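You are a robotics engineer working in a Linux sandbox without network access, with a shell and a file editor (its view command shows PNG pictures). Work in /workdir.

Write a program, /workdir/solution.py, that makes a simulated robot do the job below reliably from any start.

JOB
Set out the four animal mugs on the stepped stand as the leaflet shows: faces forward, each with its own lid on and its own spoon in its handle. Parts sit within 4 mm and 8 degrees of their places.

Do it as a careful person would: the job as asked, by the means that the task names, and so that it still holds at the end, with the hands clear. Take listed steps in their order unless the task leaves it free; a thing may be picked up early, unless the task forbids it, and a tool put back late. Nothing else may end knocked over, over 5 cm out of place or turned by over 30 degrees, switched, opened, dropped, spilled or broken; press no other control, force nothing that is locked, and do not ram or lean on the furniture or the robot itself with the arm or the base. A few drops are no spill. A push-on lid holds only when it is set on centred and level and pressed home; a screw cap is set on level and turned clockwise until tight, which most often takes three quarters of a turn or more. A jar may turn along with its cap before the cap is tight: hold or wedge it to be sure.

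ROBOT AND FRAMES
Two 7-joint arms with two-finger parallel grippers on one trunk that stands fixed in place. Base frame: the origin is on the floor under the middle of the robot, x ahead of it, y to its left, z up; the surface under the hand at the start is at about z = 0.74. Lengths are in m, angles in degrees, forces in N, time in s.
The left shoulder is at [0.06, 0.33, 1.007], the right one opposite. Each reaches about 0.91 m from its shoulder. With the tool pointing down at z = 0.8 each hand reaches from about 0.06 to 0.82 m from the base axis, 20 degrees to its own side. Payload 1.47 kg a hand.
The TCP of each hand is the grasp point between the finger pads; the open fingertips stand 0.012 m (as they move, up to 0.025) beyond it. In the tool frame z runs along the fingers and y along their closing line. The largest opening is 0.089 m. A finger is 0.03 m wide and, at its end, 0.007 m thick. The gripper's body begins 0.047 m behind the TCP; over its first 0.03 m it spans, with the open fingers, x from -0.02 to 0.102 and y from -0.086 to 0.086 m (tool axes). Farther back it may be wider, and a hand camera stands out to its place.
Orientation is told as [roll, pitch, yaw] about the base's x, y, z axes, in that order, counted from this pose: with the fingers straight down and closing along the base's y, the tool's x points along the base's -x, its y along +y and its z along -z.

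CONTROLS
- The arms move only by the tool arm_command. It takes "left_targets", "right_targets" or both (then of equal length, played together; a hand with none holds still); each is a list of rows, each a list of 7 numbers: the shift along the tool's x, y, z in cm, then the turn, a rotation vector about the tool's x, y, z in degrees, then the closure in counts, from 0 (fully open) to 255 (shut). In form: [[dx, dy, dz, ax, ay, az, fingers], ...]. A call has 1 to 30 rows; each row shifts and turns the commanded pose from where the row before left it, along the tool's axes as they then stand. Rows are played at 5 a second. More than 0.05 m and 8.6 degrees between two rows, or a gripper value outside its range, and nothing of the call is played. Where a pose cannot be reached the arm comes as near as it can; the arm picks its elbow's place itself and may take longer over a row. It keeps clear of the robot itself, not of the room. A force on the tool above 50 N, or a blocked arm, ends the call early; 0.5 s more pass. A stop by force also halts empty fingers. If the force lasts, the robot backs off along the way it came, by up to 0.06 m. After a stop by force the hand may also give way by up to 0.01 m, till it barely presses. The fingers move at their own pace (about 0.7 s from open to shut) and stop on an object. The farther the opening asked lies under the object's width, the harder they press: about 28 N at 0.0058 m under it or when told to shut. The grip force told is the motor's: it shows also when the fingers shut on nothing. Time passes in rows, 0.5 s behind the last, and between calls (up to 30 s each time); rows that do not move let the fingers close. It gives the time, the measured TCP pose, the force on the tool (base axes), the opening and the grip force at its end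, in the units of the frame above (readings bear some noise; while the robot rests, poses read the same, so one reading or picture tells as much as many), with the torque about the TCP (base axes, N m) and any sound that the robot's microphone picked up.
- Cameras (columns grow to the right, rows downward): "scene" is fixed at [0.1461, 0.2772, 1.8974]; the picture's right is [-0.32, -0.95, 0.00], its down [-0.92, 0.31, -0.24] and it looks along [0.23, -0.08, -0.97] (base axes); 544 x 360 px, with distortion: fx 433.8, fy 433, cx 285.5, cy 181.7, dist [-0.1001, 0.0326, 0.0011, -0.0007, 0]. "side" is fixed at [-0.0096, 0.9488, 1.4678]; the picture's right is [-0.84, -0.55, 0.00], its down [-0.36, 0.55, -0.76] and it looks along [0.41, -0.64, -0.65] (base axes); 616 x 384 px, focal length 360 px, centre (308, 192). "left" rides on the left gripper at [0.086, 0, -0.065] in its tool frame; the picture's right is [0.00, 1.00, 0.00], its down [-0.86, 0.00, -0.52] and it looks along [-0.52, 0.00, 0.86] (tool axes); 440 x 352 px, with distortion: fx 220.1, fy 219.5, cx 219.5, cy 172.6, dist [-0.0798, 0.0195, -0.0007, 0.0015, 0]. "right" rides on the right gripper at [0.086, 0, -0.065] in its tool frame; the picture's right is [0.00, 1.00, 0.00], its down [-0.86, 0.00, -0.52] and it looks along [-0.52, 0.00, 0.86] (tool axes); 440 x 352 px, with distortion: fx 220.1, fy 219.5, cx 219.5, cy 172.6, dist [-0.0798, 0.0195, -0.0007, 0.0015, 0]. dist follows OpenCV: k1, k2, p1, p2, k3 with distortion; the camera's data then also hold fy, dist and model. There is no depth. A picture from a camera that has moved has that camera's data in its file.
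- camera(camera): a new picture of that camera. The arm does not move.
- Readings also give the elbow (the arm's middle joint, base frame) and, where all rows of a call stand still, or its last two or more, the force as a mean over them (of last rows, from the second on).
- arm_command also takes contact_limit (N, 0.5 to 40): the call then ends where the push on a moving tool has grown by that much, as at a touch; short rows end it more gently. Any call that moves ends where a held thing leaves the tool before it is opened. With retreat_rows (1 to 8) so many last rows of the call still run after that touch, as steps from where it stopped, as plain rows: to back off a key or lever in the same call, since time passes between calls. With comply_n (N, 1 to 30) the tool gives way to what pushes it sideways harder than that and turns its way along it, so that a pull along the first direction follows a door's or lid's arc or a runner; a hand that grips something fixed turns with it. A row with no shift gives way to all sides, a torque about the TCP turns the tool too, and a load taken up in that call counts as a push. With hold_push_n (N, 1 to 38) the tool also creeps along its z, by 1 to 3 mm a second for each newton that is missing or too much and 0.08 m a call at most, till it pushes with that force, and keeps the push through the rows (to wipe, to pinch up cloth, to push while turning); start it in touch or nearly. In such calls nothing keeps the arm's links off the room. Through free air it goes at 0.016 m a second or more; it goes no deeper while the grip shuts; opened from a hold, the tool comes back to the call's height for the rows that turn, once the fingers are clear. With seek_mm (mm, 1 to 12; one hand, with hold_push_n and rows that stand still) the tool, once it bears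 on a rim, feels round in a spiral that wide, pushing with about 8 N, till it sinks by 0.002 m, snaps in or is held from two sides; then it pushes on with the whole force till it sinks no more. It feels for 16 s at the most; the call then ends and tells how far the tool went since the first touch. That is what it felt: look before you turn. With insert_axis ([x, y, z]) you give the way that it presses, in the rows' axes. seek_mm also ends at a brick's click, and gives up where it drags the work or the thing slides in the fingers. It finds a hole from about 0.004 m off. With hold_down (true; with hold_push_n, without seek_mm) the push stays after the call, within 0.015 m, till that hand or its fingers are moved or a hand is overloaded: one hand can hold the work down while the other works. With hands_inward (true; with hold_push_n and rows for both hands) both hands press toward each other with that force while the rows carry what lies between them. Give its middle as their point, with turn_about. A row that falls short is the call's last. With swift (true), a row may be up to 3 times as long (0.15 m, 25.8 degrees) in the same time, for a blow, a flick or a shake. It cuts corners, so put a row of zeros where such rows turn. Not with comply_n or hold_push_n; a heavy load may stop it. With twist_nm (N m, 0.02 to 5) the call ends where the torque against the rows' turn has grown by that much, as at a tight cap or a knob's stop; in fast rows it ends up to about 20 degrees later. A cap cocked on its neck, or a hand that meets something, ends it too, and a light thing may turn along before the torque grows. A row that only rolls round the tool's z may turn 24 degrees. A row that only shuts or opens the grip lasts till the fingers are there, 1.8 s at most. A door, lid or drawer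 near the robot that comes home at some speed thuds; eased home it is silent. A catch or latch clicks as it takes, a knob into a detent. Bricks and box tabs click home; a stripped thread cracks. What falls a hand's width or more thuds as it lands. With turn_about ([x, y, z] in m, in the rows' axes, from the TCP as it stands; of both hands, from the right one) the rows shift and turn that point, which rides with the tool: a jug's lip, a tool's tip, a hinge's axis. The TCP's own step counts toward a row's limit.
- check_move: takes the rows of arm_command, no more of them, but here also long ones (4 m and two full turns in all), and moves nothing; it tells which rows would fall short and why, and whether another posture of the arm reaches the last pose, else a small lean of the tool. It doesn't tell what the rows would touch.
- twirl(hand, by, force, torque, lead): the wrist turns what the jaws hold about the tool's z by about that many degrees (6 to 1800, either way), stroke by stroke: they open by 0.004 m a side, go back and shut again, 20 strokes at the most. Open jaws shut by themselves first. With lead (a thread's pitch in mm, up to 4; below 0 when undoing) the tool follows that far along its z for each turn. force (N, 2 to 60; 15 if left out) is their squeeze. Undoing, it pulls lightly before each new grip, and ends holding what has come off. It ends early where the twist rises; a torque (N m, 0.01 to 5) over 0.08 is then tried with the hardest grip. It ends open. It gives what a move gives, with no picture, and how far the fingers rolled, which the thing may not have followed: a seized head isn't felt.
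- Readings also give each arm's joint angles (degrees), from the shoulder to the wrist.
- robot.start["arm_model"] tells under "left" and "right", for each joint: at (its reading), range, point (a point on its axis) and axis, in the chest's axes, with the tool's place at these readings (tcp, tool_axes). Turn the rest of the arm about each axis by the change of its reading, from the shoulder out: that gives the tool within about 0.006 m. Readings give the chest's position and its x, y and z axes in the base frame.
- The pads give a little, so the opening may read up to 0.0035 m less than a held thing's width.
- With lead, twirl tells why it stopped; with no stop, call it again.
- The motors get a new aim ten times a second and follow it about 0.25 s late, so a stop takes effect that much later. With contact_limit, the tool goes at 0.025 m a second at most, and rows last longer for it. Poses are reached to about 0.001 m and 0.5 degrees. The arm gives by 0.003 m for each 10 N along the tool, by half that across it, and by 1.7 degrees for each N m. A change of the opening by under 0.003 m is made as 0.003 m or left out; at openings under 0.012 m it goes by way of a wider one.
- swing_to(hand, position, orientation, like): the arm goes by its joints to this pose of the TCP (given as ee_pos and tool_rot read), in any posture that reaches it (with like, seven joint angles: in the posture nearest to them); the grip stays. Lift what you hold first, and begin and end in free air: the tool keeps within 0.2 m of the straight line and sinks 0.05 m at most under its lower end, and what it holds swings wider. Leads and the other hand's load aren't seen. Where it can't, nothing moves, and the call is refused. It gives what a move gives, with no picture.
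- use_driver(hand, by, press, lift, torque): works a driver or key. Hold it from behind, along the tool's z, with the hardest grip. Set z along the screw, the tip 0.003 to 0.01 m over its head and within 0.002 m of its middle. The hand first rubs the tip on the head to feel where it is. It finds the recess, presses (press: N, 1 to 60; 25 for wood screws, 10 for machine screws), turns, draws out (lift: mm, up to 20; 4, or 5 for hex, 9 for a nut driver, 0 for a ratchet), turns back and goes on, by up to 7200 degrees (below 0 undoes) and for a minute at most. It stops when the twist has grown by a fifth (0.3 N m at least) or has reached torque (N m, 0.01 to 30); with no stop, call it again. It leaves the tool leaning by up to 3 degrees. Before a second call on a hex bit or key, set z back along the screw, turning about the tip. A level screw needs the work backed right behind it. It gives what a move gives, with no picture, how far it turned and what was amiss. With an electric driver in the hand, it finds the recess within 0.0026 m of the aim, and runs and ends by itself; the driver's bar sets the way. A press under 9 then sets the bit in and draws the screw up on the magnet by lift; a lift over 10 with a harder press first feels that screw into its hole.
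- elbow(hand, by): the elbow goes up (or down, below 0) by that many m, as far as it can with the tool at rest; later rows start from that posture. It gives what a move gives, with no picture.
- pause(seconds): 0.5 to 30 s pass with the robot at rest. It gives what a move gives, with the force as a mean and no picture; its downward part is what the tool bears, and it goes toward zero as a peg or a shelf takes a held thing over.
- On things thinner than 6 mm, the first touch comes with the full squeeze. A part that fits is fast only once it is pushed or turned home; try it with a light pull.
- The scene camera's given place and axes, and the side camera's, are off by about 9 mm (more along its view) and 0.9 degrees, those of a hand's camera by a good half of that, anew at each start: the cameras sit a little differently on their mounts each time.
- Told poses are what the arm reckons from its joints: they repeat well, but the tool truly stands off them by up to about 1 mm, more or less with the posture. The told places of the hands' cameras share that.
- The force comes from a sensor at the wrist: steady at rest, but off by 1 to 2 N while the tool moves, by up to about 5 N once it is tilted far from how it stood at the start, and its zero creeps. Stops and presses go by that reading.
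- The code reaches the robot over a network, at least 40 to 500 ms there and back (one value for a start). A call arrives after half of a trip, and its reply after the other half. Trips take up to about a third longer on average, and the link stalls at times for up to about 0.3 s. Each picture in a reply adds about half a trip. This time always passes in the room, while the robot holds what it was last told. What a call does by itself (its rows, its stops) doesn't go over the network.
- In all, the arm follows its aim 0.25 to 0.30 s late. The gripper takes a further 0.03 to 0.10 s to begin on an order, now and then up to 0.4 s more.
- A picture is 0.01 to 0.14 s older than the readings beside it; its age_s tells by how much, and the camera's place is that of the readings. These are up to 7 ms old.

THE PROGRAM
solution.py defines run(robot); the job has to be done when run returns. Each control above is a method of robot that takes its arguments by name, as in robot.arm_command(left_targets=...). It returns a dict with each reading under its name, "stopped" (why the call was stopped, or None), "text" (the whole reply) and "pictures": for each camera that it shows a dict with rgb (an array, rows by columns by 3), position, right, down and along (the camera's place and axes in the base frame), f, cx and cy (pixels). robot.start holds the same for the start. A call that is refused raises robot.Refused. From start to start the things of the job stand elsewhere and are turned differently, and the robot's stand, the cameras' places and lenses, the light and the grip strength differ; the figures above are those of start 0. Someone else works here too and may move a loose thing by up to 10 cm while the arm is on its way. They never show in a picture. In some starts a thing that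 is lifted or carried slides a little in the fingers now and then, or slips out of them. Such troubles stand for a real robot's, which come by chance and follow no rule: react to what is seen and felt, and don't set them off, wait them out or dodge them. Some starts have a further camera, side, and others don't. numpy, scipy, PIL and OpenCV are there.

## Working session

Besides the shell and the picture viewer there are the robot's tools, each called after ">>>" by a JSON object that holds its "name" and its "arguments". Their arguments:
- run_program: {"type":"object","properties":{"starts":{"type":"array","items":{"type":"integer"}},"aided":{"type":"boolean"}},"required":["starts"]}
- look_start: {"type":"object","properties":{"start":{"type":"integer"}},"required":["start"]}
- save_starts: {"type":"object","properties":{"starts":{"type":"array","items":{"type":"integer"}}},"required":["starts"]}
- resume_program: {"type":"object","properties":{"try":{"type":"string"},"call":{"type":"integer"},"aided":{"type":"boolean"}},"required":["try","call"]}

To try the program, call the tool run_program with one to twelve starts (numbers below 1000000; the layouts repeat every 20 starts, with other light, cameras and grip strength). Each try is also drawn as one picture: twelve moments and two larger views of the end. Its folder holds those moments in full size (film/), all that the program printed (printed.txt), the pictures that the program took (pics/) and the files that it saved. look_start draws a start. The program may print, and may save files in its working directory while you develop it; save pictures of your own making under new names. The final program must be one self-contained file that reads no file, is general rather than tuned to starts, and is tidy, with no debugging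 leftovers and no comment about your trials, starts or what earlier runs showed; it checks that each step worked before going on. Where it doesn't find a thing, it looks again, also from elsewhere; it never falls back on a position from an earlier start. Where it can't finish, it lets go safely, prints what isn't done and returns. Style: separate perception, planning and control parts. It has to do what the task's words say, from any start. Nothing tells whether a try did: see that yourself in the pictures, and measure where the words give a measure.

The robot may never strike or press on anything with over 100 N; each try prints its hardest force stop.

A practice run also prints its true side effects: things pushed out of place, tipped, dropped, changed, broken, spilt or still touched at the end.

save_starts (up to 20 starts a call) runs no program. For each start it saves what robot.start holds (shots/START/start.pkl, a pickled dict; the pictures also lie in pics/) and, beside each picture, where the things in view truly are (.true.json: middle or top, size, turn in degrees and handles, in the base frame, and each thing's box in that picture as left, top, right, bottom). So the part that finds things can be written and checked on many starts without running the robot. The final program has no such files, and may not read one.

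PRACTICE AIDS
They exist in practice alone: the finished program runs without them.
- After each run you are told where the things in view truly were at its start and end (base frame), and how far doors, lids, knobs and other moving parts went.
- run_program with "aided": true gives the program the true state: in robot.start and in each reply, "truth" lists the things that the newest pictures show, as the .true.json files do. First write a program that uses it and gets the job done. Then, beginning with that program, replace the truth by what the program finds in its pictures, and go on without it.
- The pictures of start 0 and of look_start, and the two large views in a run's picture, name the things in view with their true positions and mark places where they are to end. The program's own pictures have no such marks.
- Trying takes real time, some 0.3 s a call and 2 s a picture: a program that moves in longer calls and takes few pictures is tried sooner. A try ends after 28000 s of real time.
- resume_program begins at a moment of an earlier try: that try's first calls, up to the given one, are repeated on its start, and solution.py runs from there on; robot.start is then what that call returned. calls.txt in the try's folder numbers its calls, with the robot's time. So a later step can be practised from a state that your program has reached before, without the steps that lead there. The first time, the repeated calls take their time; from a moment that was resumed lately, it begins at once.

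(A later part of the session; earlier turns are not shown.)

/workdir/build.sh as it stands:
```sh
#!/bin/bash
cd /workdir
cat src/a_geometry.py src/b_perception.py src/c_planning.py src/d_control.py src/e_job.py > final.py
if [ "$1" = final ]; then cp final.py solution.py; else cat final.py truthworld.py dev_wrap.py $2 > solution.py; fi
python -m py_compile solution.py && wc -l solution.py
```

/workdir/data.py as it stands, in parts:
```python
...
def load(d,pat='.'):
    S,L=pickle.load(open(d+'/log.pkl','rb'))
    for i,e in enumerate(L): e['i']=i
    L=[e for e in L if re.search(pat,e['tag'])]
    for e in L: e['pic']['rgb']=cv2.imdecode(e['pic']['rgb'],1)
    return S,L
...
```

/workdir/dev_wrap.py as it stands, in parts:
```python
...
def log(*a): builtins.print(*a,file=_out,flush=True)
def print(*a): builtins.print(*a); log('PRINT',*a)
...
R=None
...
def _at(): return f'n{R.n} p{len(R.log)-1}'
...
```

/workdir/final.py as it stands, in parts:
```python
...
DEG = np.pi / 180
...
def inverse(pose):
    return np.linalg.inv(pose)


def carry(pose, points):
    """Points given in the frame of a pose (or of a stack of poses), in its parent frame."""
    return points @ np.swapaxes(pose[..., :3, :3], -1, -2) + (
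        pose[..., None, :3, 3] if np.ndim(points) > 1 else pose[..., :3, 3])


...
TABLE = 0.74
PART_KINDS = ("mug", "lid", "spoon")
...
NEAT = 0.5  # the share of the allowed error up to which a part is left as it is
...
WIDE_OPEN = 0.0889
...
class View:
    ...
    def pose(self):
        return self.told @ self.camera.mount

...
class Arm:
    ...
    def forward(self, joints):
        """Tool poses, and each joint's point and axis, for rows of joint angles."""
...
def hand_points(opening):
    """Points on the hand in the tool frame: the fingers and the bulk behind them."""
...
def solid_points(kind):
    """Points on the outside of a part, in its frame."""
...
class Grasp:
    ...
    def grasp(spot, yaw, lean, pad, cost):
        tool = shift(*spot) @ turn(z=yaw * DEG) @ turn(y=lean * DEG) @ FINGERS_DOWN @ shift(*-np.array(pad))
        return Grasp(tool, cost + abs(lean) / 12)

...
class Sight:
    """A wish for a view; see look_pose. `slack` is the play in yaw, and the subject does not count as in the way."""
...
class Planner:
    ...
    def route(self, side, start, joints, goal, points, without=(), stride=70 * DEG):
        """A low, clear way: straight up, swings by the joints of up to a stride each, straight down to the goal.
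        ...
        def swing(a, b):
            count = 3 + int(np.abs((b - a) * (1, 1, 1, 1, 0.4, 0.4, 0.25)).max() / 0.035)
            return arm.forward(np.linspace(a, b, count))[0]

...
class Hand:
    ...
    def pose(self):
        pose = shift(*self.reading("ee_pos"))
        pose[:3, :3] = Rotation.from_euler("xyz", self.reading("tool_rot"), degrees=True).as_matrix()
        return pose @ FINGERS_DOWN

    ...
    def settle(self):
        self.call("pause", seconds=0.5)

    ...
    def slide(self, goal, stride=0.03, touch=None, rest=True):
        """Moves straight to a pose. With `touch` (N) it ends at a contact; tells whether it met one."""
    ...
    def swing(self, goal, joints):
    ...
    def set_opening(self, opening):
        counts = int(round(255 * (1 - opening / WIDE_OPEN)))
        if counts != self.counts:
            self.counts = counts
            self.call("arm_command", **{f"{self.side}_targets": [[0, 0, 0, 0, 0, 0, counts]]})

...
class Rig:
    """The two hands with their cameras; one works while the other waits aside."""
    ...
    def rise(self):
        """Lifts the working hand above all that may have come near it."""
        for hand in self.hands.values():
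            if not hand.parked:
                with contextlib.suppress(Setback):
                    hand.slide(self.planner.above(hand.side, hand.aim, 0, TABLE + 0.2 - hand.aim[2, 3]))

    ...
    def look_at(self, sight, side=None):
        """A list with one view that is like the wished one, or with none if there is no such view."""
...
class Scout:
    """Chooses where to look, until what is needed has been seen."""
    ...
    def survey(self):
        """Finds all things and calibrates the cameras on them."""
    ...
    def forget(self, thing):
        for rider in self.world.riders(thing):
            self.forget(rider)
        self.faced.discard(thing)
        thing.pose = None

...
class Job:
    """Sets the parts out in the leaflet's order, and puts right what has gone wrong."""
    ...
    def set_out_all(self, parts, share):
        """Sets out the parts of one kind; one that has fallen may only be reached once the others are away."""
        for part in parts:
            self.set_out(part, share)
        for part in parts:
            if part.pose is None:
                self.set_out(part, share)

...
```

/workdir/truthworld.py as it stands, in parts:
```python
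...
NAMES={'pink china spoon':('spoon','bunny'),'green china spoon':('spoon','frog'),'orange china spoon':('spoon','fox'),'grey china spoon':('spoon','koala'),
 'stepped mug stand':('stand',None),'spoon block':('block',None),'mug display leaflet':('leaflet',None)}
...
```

```bash
cd /workdir; cat dev_wrap.py | head -120; cat dev_flip.py; ls runs | sed 's/_start.*//' | sort | uniq -c | tr '\n' ' '
```

```text
# ---------------- development logging (not part of the final program) ----------------
import pickle, sys, time, traceback, builtins
np.set_printoptions(precision=1,suppress=True,linewidth=200)
_out=open('dev.txt','w')
def log(*a): builtins.print(*a,file=_out,flush=True)
def print(*a): builtins.print(*a); log('PRINT',*a)
def _six(T): return np.r_[1000*T[:3,3],np.degrees(rotvec_of(T))]
def _stack():
    f=sys._getframe(2); names=[]; part=None
    while f:
        n=f.f_code.co_name
        if n in('overlook','comb','survey','find_again','study_lid','study_spoon','review','reach_for','watch','set_down','put_back','move','set_out','verify','lift'): names.append(n)
        if n=='set_out': part=f.f_locals.get('part')
        f=f.f_back
    return (str(part).replace(' ','_')+':' if part else '')+'/'.join(n for n in names[::-1] if n!='set_out')
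class Rec:
    def __init__(s,robot):
        s.robot=robot; s.start=robot.start; s.Refused=robot.Refused; s.log=[]; s.truth={}; s.last=robot.start; s.n=0; s.note(robot.start); s.job=None; s.fresh=[]
    def note(s,r):
        for t in r.get('truth',[]) or []: s.truth[t['name']]=t
    def __getattr__(s,name):
        def f(**k):
            try: r=getattr(s.robot,name)(**k)
            except s.Refused as e: s.n+=1; log('  REFUSED',s.n,_stack(),str(e)[:150]); raise
            s.n+=1; s.note(r)
            if name=='camera':
                pic=dict(r['pictures'][k['camera']]); pic['rgb']=cv2.imencode('.png',pic['rgb'])[1]; s.fresh=[t['name'] for t in r.get('truth',[]) or []]
                s.log.append(dict(tag=_stack(),side=k['camera'],pic=pic,truth=dict(s.truth),fresh=s.fresh,call=s.n,read={a:b for a,b in s.last.items() if a not in('pictures','text','truth','arm_model')},
                    aim=s.job.rig.hands[k['camera']].aim,belief={(t.kind,t.animal):t.pose for t in s.job.world.things},mounts={a:(c.mount,c.wood,c.calibrated) for a,c in s.job.rig.perception.cameras.items()}))
            else:
                s.last=r
                if r['stopped'] and not ('as much as was asked' in r['stopped'] and 'set_down' in _stack()): log('  STOP',s.n,_stack(),r['stopped'][:200])
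            return r
        return f
    def err(s,thing):
        if thing.kind=='lying spoon' and thing.pose is not None:
            ts=[t for n,t in s.truth.items() if NAMES.get(n)==('spoon',thing.animal)]
            return f"dc{1000*(carry(thing.pose@SPOON_LAID,np.array([0,0,.055]))-ts[0]['centre'])} yaw{yaw_of(thing.pose)/DEG:.0f}/{ts[0]['yaw']} tilt{ts[0]['tilt']}" if ts else ''
        if thing.kind=='upturned lid' and thing.pose is not None:
            ts=[t for n,t in s.truth.items() if NAMES.get(n)==('lid',thing.animal)]
            return f"dc{1000*(carry(thing.pose@LID_LAID,np.array([0,0,ts[0]['size'][2]/2]))-ts[0]['centre'])} tilt{tilt_of(thing.pose@LID_LAID)/DEG:.0f}/{ts[0]['tilt']}" if ts else ''
        if thing.kind in FALLEN and thing.pose is not None:
            ts=[t for n,t in s.truth.items() if NAMES.get(n)==('mug',thing.animal)]
            return f"dc{1000*(carry(thing.pose@FALLEN[thing.kind][1],np.array([.0175,0,.036]))-ts[0]['centre'])} dh{1000*(carry(thing.pose@FALLEN[thing.kind][1],np.array([.064,0,.039]))-ts[0]['handles'][0])} tilt{ts[0]['tilt']}" if ts else ''
        ts=[t for n,t in s.truth.items() if NAMES.get(n)==(thing.kind,thing.animal)]
        if not ts or thing.pose is None: return ''
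        P=thing.pose
        if thing.kind=='spoon': P=P@shift(z=.055); P=upright(P[0,3],P[1,3],P[2,3]-.055,yaw_of(P))
        e=_six(inverse(truth_pose(ts[0]))@P); return f"err{e[[0,1,2,5]]}"+(f" TILT{ts[0]['tilt']}" if ts[0]['tilt']>2 else '')+('' if ts[0]['name'] in s.fresh else ' (old)')
R=None
def _wrap(cls,name,after):
    orig=getattr(cls,name)
    def f(self,*a,**k):
        pre=[x.pose if isinstance(x,Thing) else None for x in a]
        try: r=orig(self,*a,**k)
        except Setback as e:
            if name in('move','study','survey'): log(f'  SETBACK {name} n{R.n} p{len(R.log)-1}:',e)
            raise
        after(self,r,pre,*a,**k); return r
    setattr(cls,name,f)
_m=[0]
def _refine(self,r,pre,*a,**k): _m[0]=r
_wrap(Perception,'refine',_refine)
def _at(): return f'n{R.n} p{len(R.log)-1}'
_wrap(Perception,'measure',lambda s,r,pre,views,t,doubts=None: log(f"  {_at()} measure {t} {'ok' if r else 'FAIL'} m{_m[0]:.2f} d{_six(inverse(pre[1])@t.pose)[[0,1,5]]} {R.err(t)}"))
_wrap(Perception,'measure_nudge',lambda s,r,pre,view,t,sp: log(f"  {_at()} nudge {t} d{_six(inverse(pre[1])@t.pose)[[0,1,5]]} misfit{s.world.misfit(t):.2f} {R.err(t)}"))
_wrap(Perception,'measure_mouth',lambda s,r,pre,view,t: log(f"  {_at()} base {t} d{_six(inverse(pre[1])@t.pose)[[0,1,5]]} {R.err(t)}"))
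_wrap(Perception,'belies',lambda s,r,pre,view,t: r and log(f'  {_at()} BELIES {t} FAIL m{s.match([view],t,0.003):.2f} {R.err(t)}'))
def _shows(s,r,pre,views,t):
    if views and sys._getframe(2).f_code.co_name not in('measure','<genexpr>','find_spoons','choose') or 'review' in _stack(): log(f"  {_at()} shows {t} {'ok' if r else 'FAIL'} m{s.match(views,t,0.003):.2f}"+(f" g{glaze_share(views,t,s.world.known()):.2f}" if t.animal else '')+f" {R.err(t)}"+(' review' if 'review' in _stack() else ''))
_wrap(Perception,'shows',_shows)
_ms=mark_strengths
def mark_strengths(*a):
    r=_ms(*a); log(f"  {_at()} marks {a[1]}",[round(float(x),2) for x in r]); return r
_choose=Perception.choose
def _choose2(s,views,t,peaks,*a,**k):
    r=_choose(s,views,t,peaks,*a,**k); log(f"  {_at()} choose {t}",sorted([round(float(p[0]),2) for p in peaks])[::-1][:3],f"m{s.match(best_views(views,t,5),t):.2f}" if r else 'none'); return r
Perception.choose=_choose2
_wrap(Perception,'measure_held',lambda s,r,pre,view,t,tool: log(f"  {_at()} held {t} m{s.match([view],t):.2f} d{_six(inverse(pre[1])@t.pose)} togoal{_six(inverse(s.world.goal_of(t))@t.pose) if t.kind in PART_KINDS else ''} {R.err(t)}"))
_wrap(Perception,'find_missing',lambda s,r,pre,views,around=None: log(f"  {_at()} find_missing({len(views)}) still missing:",[str(t) for t in s.world.missing() if t.kind not in FALLEN]))
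_wrap(Planner,'transfer',lambda s,r,pre,part,goal,h: log(f"{part} {r.side} grasp{np.round(Rotation.from_matrix((r.grasp.tool@FINGERS_DOWN)[:3,:3]).as_euler('xyz',degrees=True))} cost{r.cost:.1f}"+('' if any(r.goal is g for g in goal) else ' RELAY'),'t',R.last['t']))
def _survey(s,r,pre):
    log('survey',_at(),'glare',{k:round(float(v),2) for k,v in s.rig.glare.items()},[_six(c.mount) for c in s.perception.cameras.values()])
    log('   ',' | '.join(f"{t} {R.err(t).replace(' (old)','')}" for t in s.world.things if R.err(t)))
_wrap(Scout,'survey',_survey)
_wrap(Scout,'study',lambda *a: None)
_wrap(Scout,'find_again',lambda s,r,pre,t,spot: log(f"  {_at()} FIND_AGAIN {t}",('NOT FOUND' if t in s.world.missing() else 'OTHER WAY UP') if t.pose is None else f"d{_six(inverse(pre[0])@t.pose) if pre[0] is not None else ''} {R.err(t)}"))
_wrap(Handler,'move',lambda s,r,pre,t,goal: log(f"  {_at()} placed {t}"+(f" togoal{_six(inverse(s.world.goal_of(t))@t.pose)[[0,1,2,5]]}" if t.kind in PART_KINDS else '')))
_wrap(Rig,'look_at',lambda s,r,pre,*a: r or log(f'  {_at()} NOVIEW',_stack()))
_init=Job.__init__
def _init2(self,robot): _init(self,robot); robot.job=self
Job.__init__=_init2
_run=run
_jr=Job.run
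def _jr2(self):
    try: _jr(self)
    except Exception: log(traceback.format_exc()); raise
Job.run=_jr2
def run(robot):
    global R
    R=Rec(robot); t0=time.process_time()
    try: _run(R)
    except Exception: print(traceback.format_exc())
    log('end',_at(),'t',R.last['t'],'cpu',round(time.process_time()-t0))
    if R.truth:
        P=truth_poses(R.truth.values()); w=World([])
        for t in w.things: t.pose=P.get((t.kind,t.animal))
        log('TRUE',' | '.join(f"{t} {_six(inverse(w.goal_of(t))@t.pose)[[0,1,2,5]]}" for t in w.parts))
    pickle.dump((robot.start,R.log),open('log.pkl','wb'))

# dev test: lids are laid upside down once, so that their recovery is exercised
_flipped=set(); _go=grasps_of; _steep=[False]; _H=HANDLING['lid']; _mv=Handler.move
def grasps_of(kind):
    if kind=='lid' and _steep[0]:
        tip=tip_reach(0.077)
        return [Grasp(shift(z=0.0095)@turn(z=yaw*DEG)@turn(y=lean*DEG)@FINGERS_DOWN@shift(0.0115*np.sign(lean),0,0.004-tip),0) for yaw in (90,-90) for lean in (-28,40,50,58)]
    return _go(kind)
def _mv2(self,part,goals):
    if part.kind!='lid' or part in _flipped: return _mv(self,part,goals)
    _flipped.add(part); _steep[0]=True; HANDLING['lid']=Handling(0.077,WIDE_OPEN,0.05,0.02,0.08,0.04)
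    try:
        ends=[shift(z=0.028)@lid_on_edge(112*DEG)@turn(z=a) for a in (0,np.pi)]
        goals2=[p@e for s in self.rig.hands for p in self.planner.resting_poses(part,[s]) for e in ends]
        rel=self.planner.relay; self.planner.relay=lambda *a: None
        try: tr=self.planner.transfer(part,goals2,{'left':0,'right':0})
        except Setback: tr=None
        self.planner.relay=rel
        if tr:
            hand=self.rig.hands[tr.side]
            self.reach_for(hand,part,tr.grasp.tool); self.lift(hand,part); part.pose=hand.pose@self.grip
            self.rig.fly(hand,tr.goal@inverse(self.grip),part)
            log('TIP',part,_at()); hand.set_opening(WIDE_OPEN); hand.settle(); hand.settle()
            hand.slide(shift(z=0.08)@hand.aim); part.pose=upright(*tr.goal[:2,3],TABLE,0); self.scout.faced.discard(part)
    finally: _steep[0]=False; HANDLING['lid']=_H
    if tr: raise Astray(part)
    return _mv(self,part,goals)
Handler.move=_mv2
Job.ATTEMPTS=7
def _run_lids(self):
    self.scout.survey(); self.set_out_all(self.world.parts[:4],NEAT); self.set_out_all(self.world.parts[4:8],NEAT)
Job.run=_run_lids
      1 002       1 003       1 004       1 006       1 007       1 008       1 009       4 010      12 011       2 012      10 013      10 014       2 015       1 016       1 017       1 018      12 019       2 020       2 021      12 022      12 023      12 024       2 025       1 026      12 027      12 028      12 029      12 030       1 031       4 032       2 033       1 034       1 035       3 036       3 037      12 038 
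```

```bash
cd /workdir; cat odd.py; head -c 1200 runs/029_start*/dev.txt | head -30
```

```text
import sys,re,glob
import numpy as np
def nums(l,key):
    m=re.search(key+r'\[([^\]]*)\]',l); return np.array(m.group(1).split(),float) if m else None
for d in sorted(sum([glob.glob('runs/'+p+'*') for p in sys.argv[1:]],[])):
    print('==',d); last=None
    for l in open(d+'/dev.txt'):
        l=l.rstrip(); show=False
        if re.search('FAIL|STOP|SETBACK|FIND|NOVIEW|REFUSED|RELAY|Traceback|Error|still missing: \\[.+\\]',l): show=True
        if 'shows' in l and 'review' in l: continue
        e=nums(l,'err'); dd=nums(l,' d')
        if e is not None and l.startswith('  n'):
            yaw=abs((e[3]+90)%180-90) if 'lid' in l else abs(e[3])
            if np.hypot(e[0],e[1])>(3.6 if 'spoon' in l else 2.6) or yaw>(4 if 'lid' in l else 3) or abs(e[2])>5: show=True
        if ' held ' in l and dd is not None and (np.abs(dd[:3]).max()>12 or np.abs(dd[3:]).max()>8): show=True
        if ' marks ' in l:
            v=eval(l[l.index('['):])
            if not v or 0.4<np.mean(v)<0.75: show=True
        if l.startswith('TRUE'):
            bad=[]
            for t in l[5:].split(' | '):
                e=nums(t,' ')
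                if np.linalg.norm(e[:3])>2.4 or abs(e[3])>3: bad.append(t)
            print('  TRUE worst:',bad); continue
        if l.startswith('survey'):
            g=[float(x) for x in re.findall(r"': ([\d.]+)",l)]
            if max(g)>0.03: print('  glare',g)
        if l.startswith('PRINT') and ('Not in' in l or 'Cannot' in l or 'Cannot' in l): show=True
        key=re.sub(r'n\d+ p\d+','',l)
        if show and key!=last: print(re.sub(r'\s+',' ',l)[:190]); last=key
==> runs/029_start344/dev.txt <==
  n40 p9 choose leaflet [0.85, 0.69] m0.86
  n40 p9 choose carton [0.98, 0.64] m0.42
  n40 p9 choose frog lid [0.92, 0.43, 0.3] m0.44
  n40 p9 choose bunny lid [0.96, 0.37, 0.25] m0.52
  n40 p9 choose fox lid [0.7, 0.35, 0.21] m0.43
  n40 p9 choose koala lid [0.99, 0.41, 0.32] m0.47
  n40 p9 choose frog mug [1.15, 0.75, 0.68] m0.48
  n40 p9 choose bunny mug [1.25, 0.59, 0.58] m0.53
  n40 p9 choose fox mug [0.79, 0.57, 0.55] m0.54
  n40 p9 choose koala mug [0.99, 0.77, 0.74] m0.46
  n40 p9 choose block [0.67, 0.41, 0.37] m0.20
  n40 p9 find_missing(10) still missing: []
  n69 p17 shows frog mug ok m0.47 g0.81 err[ 0.6  0.6 -0.  -0.4]
  n69 p17 shows bunny mug ok m0.58 g0.80 err[-0.8  0.1  0.   1. ]
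  n69 p17 shows koala mug ok m0.47 g0.49 err[-0.5  1.3 -0.   0.4]
  n69 p17 shows fox mug ok m0.56 g0.54 err[ 1.3 -0.6 -0.   1.4]
  n69 p17 shows frog lid ok m0.50 g0.94 err[  0.2  -0.2  -0.  179.9]
  n69 p17 shows bunny lid ok m0.61 g0.97 err[ 0.   0.9 -0.  -1.4]
  n69 p17 shows koala lid ok m0.55 g0.93 err[   0.6    0.4   -0.  -179.6]
  n69 p17 shows fox lid ok m0.54 g0.73 err[  0.1   0.4  -0.  179.4]
  n69 p17 measure block ok m0.42 d[-0.2 -1.1 -0.1] err[ 1.2 -0.8 -0.  -0.4]
  n69 p17 
==> runs/029_start365/dev.txt <==
  n40 p9 choose leaflet [0.86, 0.7] m0.88
  n40 p9 choose carton [0.98, 0.7] m0.49
  n40 p9 choose frog lid [0.96, 0.42, 0.26] m0.42
  n40 p9 choose bunny lid [0.94, 0.44, 0.28] m0.59
  n40 p9 choose fox lid [0.74, 0.3, 0.22] m0.53
  n40 p9 choose koala lid [0.98, 0.44, 0.26] m0.50
```

```bash
cd /workdir; for d in runs/0{11,13,14,19,22,23,24,27,28,29}_*; do grep -H -A1 "SETBACK move.*not where" $d/dev.txt | grep -v "^--" | sed 's/runs\///; s/\/dev.txt//' | cut -c1-130 | grep -v "find_missing\|choose" ; done | grep SETBACK | awk '{print $1,$4,$7,$8}' | tr '\n' ';'; echo; python - <<'E'
import glob,re
# in-flight losses: a transfer followed by a set-back with no 'held' line in between, after two confirming measurements
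for d in sorted(glob.glob('/workdir/runs/0*')):
    try: L=open(d+'/dev.txt').read().split('\n')
    except: continue
    if int(d.split('/')[-1][:3])>29: continue
    for i,l in enumerate(L):
        if 'SETBACK move' in l and 'not where' in l:
            j=i
            while j>0 and ' grasp[' not in L[j]: j-=1
            seg=L[j:i]
            if not any('FAIL' in s for s in seg):
                fa=next((s for s in L[i:i+60] if 'FIND_AGAIN' in s),'')
                print(d.split('/')[-1],L[j][:22],'held' if any(' held ' in s for s in seg) else '',re.sub(r'\s+',' ',fa)[:110])
E
```

```text
013_start202: n343 bunny mug;013_start202: n416 bunny mug;013_start203: n112 koala mug;013_start203: n344 bunny mug;013_start203: n420 bunny mug;013_start203: n429 bunny mug;013_start203: n438 bunny mug;013_start203: n447 bunny mug;013_start203: n456 bunny mug;013_start203: n465 bunny mug;013_start203: n486 bunny mug;013_start203: n495 bunny mug;013_start205: n122 koala mug;013_start206: n117 koala mug;013_start207: n97 bunny mug;013_start210: n335 frog mug;013_start210: n405 frog mug;013_start210: n486 frog mug;013_start211: n158 stand is;013_start211: n298 fox lid;014_start212: n71 frog mug;014_start213: n308 frog spoon;014_start213: n323 block is;014_start213: n361 frog mug;014_start222: n77 frog mug;019_start302: n250 koala lid;019_start305: n76 frog mug;019_start306: n75 frog mug;019_start307: n123 koala mug;019_start309: n183 frog lid;022_start316: n86 frog mug;022_start318: n249 koala lid;022_start321: n81 frog mug;023_start323: n97 bunny mug;023_start325: n312 fox lid;023_start333: n151 fox mug;024_start336: n86 frog mug;024_start336: n355 frog mug;024_start336: n395 frog mug;024_start336: n438 frog mug;024_start338: n103 bunny mug;024_start338: n147 koala mug;024_start339: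 n117 koala mug;024_start341: n76 frog mug;024_start341: n264 koala lid;024_start341: n466 bunny mug;024_start342: n87 frog mug;024_start342: n169 frog mug;024_start342: n184 frog mug;024_start342: n197 frog mug;024_start350: n178 frog lid;024_start353: n132 koala mug;024_start366: n80 frog mug;027_start344: n119 bunny mug;027_start347: n125 koala mug;027_start351: n128 koala mug;027_start352: n126 koala mug;027_start352: n307 fox lid;028_start358: n103 bunny mug;028_start359: n128 koala mug;028_start364: n76 frog mug;028_start365: n161 fox mug;028_start365: n172 fox mug;028_start365: n185 fox mug;028_start365: n198 fox mug;028_start365: n211 fox mug;028_start365: n225 fox mug;028_start365: n250 frog lid;028_start365: n466 fox mug;028_start365: n511 fox mug;028_start365: n529 fox mug;028_start365: n555 fox mug;028_start365: n573 fox mug;028_start365: n591 fox mug;028_start365: n618 fox mug;028_start367: n245 koala lid;028_start369: n105 bunny mug;029_start344: n245 koala lid;029_start365: n109 bunny mug;029_start365: n126 bunny mug;029_start365: n148 bunny mug;029_start376: n87 frog mug;029_start380: n76 frog mug;029_start380: n124 bunny mug;
013_start205 koala mug left grasp[  held  n128 p31 FIND_AGAIN koala mug d[ -4.7 -4.5 -40.6 -0. -0.3 0.8] err[ 0.8 -0.2 0. 0. ]
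013_start211 fox lid left grasp[  0 held  n307 p71 FIND_AGAIN fox lid d[ -0.7 -0.7 -29.8 -0.2 0.3 -179.8] err[ -0. 0.3 -0. -179.3]
019_start302 koala lid left grasp[  held  n257 p57 FIND_AGAIN koala lid d[ -1.3 23.8 -0. -0. 0. -176.9] err[ 0.4 0.2 -0. -179.7]
019_start309 frog lid left grasp[0. held  n191 p43 FIND_AGAIN frog lid d[-1. 0.5 -0. -0. -0. -0.9] err[-0.5 -0.7 0. -0.1]
020_start212 frog spoon left grasp[   n440 p94 FIND_AGAIN frog spoon NOT FOUND
020_start212 koala spoon left grasp   n505 p105 FIND_AGAIN koala spoon NOT FOUND
020_start212 fox spoon left grasp[0 held  n623 p131 FIND_AGAIN fox spoon d[ 0. 0. -0. -0. -0. 0.] err[ -3.3 -3.9 1. -22.9] TILT3
020_start212 fox spoon left grasp[0   n705 p148 FIND_AGAIN fox spoon NOT FOUND
020_start212 fox lying spoon left g held  n743 p156 FIND_AGAIN fox lying spoon d[112.8 -47.7 -0. -0. 0. 96.7] dc[ 3.2 3. -11.5] yaw-145/-147.0 tilt105
020_start212 fox lying spoon left g   n777 p164 FIND_AGAIN fox lying spoon d[-5. 1.3 0. 0. 0. -2.6] dc[ 3. 2. -11.5] yaw-144/-147.0 tilt105
020_start212 fox lying spoon right    n816 p172 FIND_AGAIN fox lying spoon d[-4.6 0.9 0. -0. -0. -1.1] dc[ 5.2 2.6 -14.5] yaw-139/139.0 tilt101
020_start213 koala spoon right gras   n549 p118 FIND_AGAIN koala spoon NOT FOUND
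020_start213 fox spoon right grasp[   n673 p143 FIND_AGAIN fox spoon NOT FOUND
021_start212 frog spoon left grasp[   n354 p76 FIND_AGAIN frog spoon NOT FOUND
021_start212 koala spoon left grasp   n494 p102 FIND_AGAIN koala spoon NOT FOUND
021_start212 fox spoon left grasp[0   n656 p139 FIND_AGAIN fox spoon NOT FOUND
021_start213 frog spoon left grasp[   n334 p72 FIND_AGAIN frog spoon NOT FOUND
021_start213 koala spoon right gras   n528 p110 FIND_AGAIN koala spoon NOT FOUND
021_start213 fox spoon right grasp[   n777 p167 FIND_AGAIN fox spoon NOT FOUND
021_start213 koala lying spoon left held  n1563 p351 FIND_AGAIN koala lying spoon d[155.6 -26.5 -0. 0. -0. 103.3] dc[ 15.8 10. -17.5] yaw141/141.0 tilt
022_start316 frog mug left grasp[   held  n95 p21 FIND_AGAIN frog mug d[-20.5 -0.8 -0. -0. -0. -1.9] err[ 0. 0.5 -0. -0.2]
023_start325 fox lid left grasp[0.  held  n320 p70 FIND_AGAIN fox lid d[-2.3 -5.7 -0. -0. 0. -3.2] err[ 1.1 0.4 0. -0.4]
023_start333 fox mug left grasp[  0 held  n159 p36 FIND_AGAIN fox mug d[-25.1 24.1 0. 0. -0. -9.3] err[ 0.1 1.3 -0. 0.1]
024_start336 frog mug left grasp[   held  n95 p21 FIND_AGAIN frog mug d[-1.4 -1.4 -0. -0. -0. -0.2] err[ -0.5 0.6 -0. -16.5]
024_start338 koala mug left grasp[  held  n155 p35 FIND_AGAIN koala mug d[-26. 17.9 -0. 0. 0. 9.3] err[-1.1 1.8 -0. -0.2]
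024_start341 koala lid right grasp[ held  n274 p60 FIND_AGAIN koala lid d[ 0.1 -0.4 0. -0. -0. -1.1] err[-0. 0.3 0. -0.2]
024_start342 frog mug left grasp[   held  n165 p37 FIND_AGAIN frog mug d[ 482.4 -259.6 62. 0. 0. 6.3] err[ 413.7 -112.6 90. 46.1] TILT91
024_start353 koala mug left grasp[  held  n140 p32 FIND_AGAIN koala mug d[-6.5 -3.6 0. -0. 0. -2.4] err[-0.2 0.3 -0. -0.4]
025_start335 frog mug left grasp[     n103 p21 FIND_AGAIN frog mug NOT FOUND
025_start335 bunny mug left grasp[    n185 p38 FIND_AGAIN bunny mug NOT FOUND
025_start335 koala mug left grasp[    n270 p55 FIND_AGAIN koala mug NOT FOUND
025_start335 fox mug left grasp[  0   n376 p77 FIND_AGAIN fox mug NOT FOUND
025_start342 frog mug left grasp[     n103 p21 FIND_AGAIN frog mug NOT FOUND
025_start342 bunny mug left grasp[    n188 p38 FIND_AGAIN bunny mug d[ 46. -150.8 24. 0. 0. 2.9] err[-157.8 -165.6 52. -32.4] TILT91
025_start342 bunny face-up mug left held  n228 p47 FIND_AGAIN bunny face-up mug d[-31.6 -18.2 -0. 0. -0. -9.1] dc[ -0.9 0.4 -13.8] dh[ -1.8 -3.6 -51.5]
025_start342 koala mug left grasp[    n326 p67 FIND_AGAIN koala mug d[ -47.9 -1.8 -0. -0. 0. -129.1] err[-0.5 -1.2 0. 0.7]
025_start342 fox mug left grasp[  0   n379 p76 FIND_AGAIN fox mug NOT FOUND
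025_start342 fox mug left grasp[  0 held  n434 p88 FIND_AGAIN fox mug NOT FOUND
027_start344 bunny mug left grasp[  held  n128 p28 FIND_AGAIN bunny mug OTHER WAY UP
027_start352 koala mug left grasp[  held  n134 p31 FIND_AGAIN koala mug d[-3.7 2.3 0. -0. -0. -0.9] err[-0.1 1.1 0. -0.1]
027_start352 fox lid left grasp[  0 held  n315 p68 FIND_AGAIN fox lid d[-0.7 3.4 -0. -0. -0. -7.9] err[-0.1 0.3 0. -0.4]
028_start359 koala mug left grasp[  held  n136 p31 FIND_AGAIN koala mug d[-23.7 12.2 -0. 0. 0. 1.4] err[ 0.1 -1.1 -0. -0.5]
029_start344 koala lid left grasp[  held  n253 p57 FIND_AGAIN koala lid d[ 3. 1. 0. 0. 0. -6.1] err[ 1.4 0.5 0. -1. ]
029_start365 bunny mug left grasp[  held  n118 p26 FIND_AGAIN bunny mug d[ 69.7 -3.3 -0. 0. -0. -52.1] err[ 0.3 -0.1 0. 0.6]
029_start365 bunny mug left grasp[  held  n157 p34 FIND_AGAIN bunny mug d[-20.6 -2.2 -0. 0. -0. -6.3] err[0.1 0.1 0. 0.5]
029_start376 frog mug left grasp[   held  n96 p21 FIND_AGAIN frog mug d[ 3.5 1.6 -0. -0. -0. -58.1] err[-1.7 0.2 0. 0.8]
029_start380 bunny mug left grasp[  held  n133 p30 FIND_AGAIN bunny mug d[-21.2 0.8 -0. 0. 0. 5. ] err[-0.1 -1. 0. 0.2]
```

```bash
cd /workdir; cat > dev_slip.py <<'E'

# dev test: parts are let go on their way, so that their recovery is exercised
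_SORTS=('lid',); _P=0.75; _RANGE=(0.45,0.97); _GATHER=True
_slipped=set(); _fly=Rig.fly; _rng=[None]; _last=[None]
def _fly2(self,hand,goal,load=None):
    if _rng[0] is None: _rng[0]=np.random.default_rng(int(abs(R.start['left_ee_pos'][0]*1e4+R.start['right_ee_pos'][1]*1e7)+R.start['pictures']['left']['rgb'].sum()))
    if load is not None and load.kind in _SORTS and load not in _slipped:
        _slipped.add(load)
        if _rng[0].random()<_P:
            points=np.vstack([hand_points(hand.width),carry(inverse(hand.pose)@load.pose,solid_points(load.kind))])
            corners=self.planner.route(hand.side,hand.aim,hand.joints,goal,points,[load])
            if corners[0][1] is None: hand.slide(corners[0][0],stride=0.04,rest=False)
            end=[j for p,j in corners if j is not None][-1]; j=hand.joints+_rng[0].uniform(*_RANGE)*(end-hand.joints)
            hand.swing(self.planner.arms[hand.side].forward(j[None])[0][0],j)
            grip=inverse(hand.pose)@load.pose
            hand.set_opening(min(WIDE_OPEN,hand.width+0.014)); hand.settle(); hand.set_opening(0)
            log('SLIP',load,_at(),hand.pose[:3,3]*1000); _last[0]=load
            load.pose=hand.pose@grip
    return _fly(self,hand,goal,load)
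Rig.fly=_fly2
_fa=Scout.find_again
def _fa2(self,thing,spot):
    if thing is not _last[0]: return _fa(self,thing,spot)
    _last[0]=None
    if not _GATHER:
        _fa(self,thing,spot)
        log('LANDED',[(t['name'],t['centre'],t['tilt']) for n,t in R.truth.items() if NAMES.get(n)==(thing.kind,thing.animal)]); return
    self.rig.rise(); views=[]; p0=len(R.log); self.forget(thing)
    for yaw in (0,90,180,270): views+=self.rig.look_at(Sight(np.append(spot,TABLE+0.06),yaw*DEG,62*DEG,0.32))
    t=[t for n,t in R.truth.items() if NAMES.get(n)==(thing.kind,thing.animal)][0]; p1=len(R.log)
    for yaw in (45,135,225,315): views+=self.rig.look_at(Sight(np.array(t['centre'])+_rng[0].normal(0,.005,3),yaw*DEG,62*DEG,0.24))
    log('CASE',thing.animal,thing.kind,p0,p1,len(R.log),t['centre'],t['tilt'])
Scout.find_again=_fa2
def _run_some(self):
    self.scout.survey()
    for k in range(1+PART_KINDS.index(_SORTS[-1])): self.set_out_all(self.world.parts[4*k:4*k+4],NEAT)
if _GATHER: Job.run=_run_some
E
./build.sh dev dev_slip.py; cat truthworld.py | head -30; python - <<'E'
import json,glob
print([t for t in json.load(open(glob.glob('/workdir/shots/0/pics/*left*.true.json')[0])) if 'lid' in t['name']][:1])
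E
```

```text
2266 solution.py
# development helpers: truth -> poses
NAMES={'pink china spoon':('spoon','bunny'),'green china spoon':('spoon','frog'),'orange china spoon':('spoon','fox'),'grey china spoon':('spoon','koala'),
 'stepped mug stand':('stand',None),'spoon block':('block',None),'mug display leaflet':('leaflet',None)}
for _a in ANIMALS:
    for _k in ('mug','lid'): NAMES[f'{_a} {_k}']=(_k,_a)
def truth_pose(t):
    kind=NAMES[t['name']][0]; c=t['centre']; T=upright(c[0],c[1],t['foot_top_z'][0],t['yaw']*DEG)
    if kind=='mug': T=T@shift(x=-0.0175)
    if kind=='leaflet': T=T@shift(y=-0.0965)
    return T
def truth_poses(things): return {NAMES[t['name']]:truth_pose(t) for t in things if t['name'] in NAMES}Traceback (most recent call last):
  File "<stdin>", line 2, in <module>
TypeError: string indices must be integers, not 'str'
```

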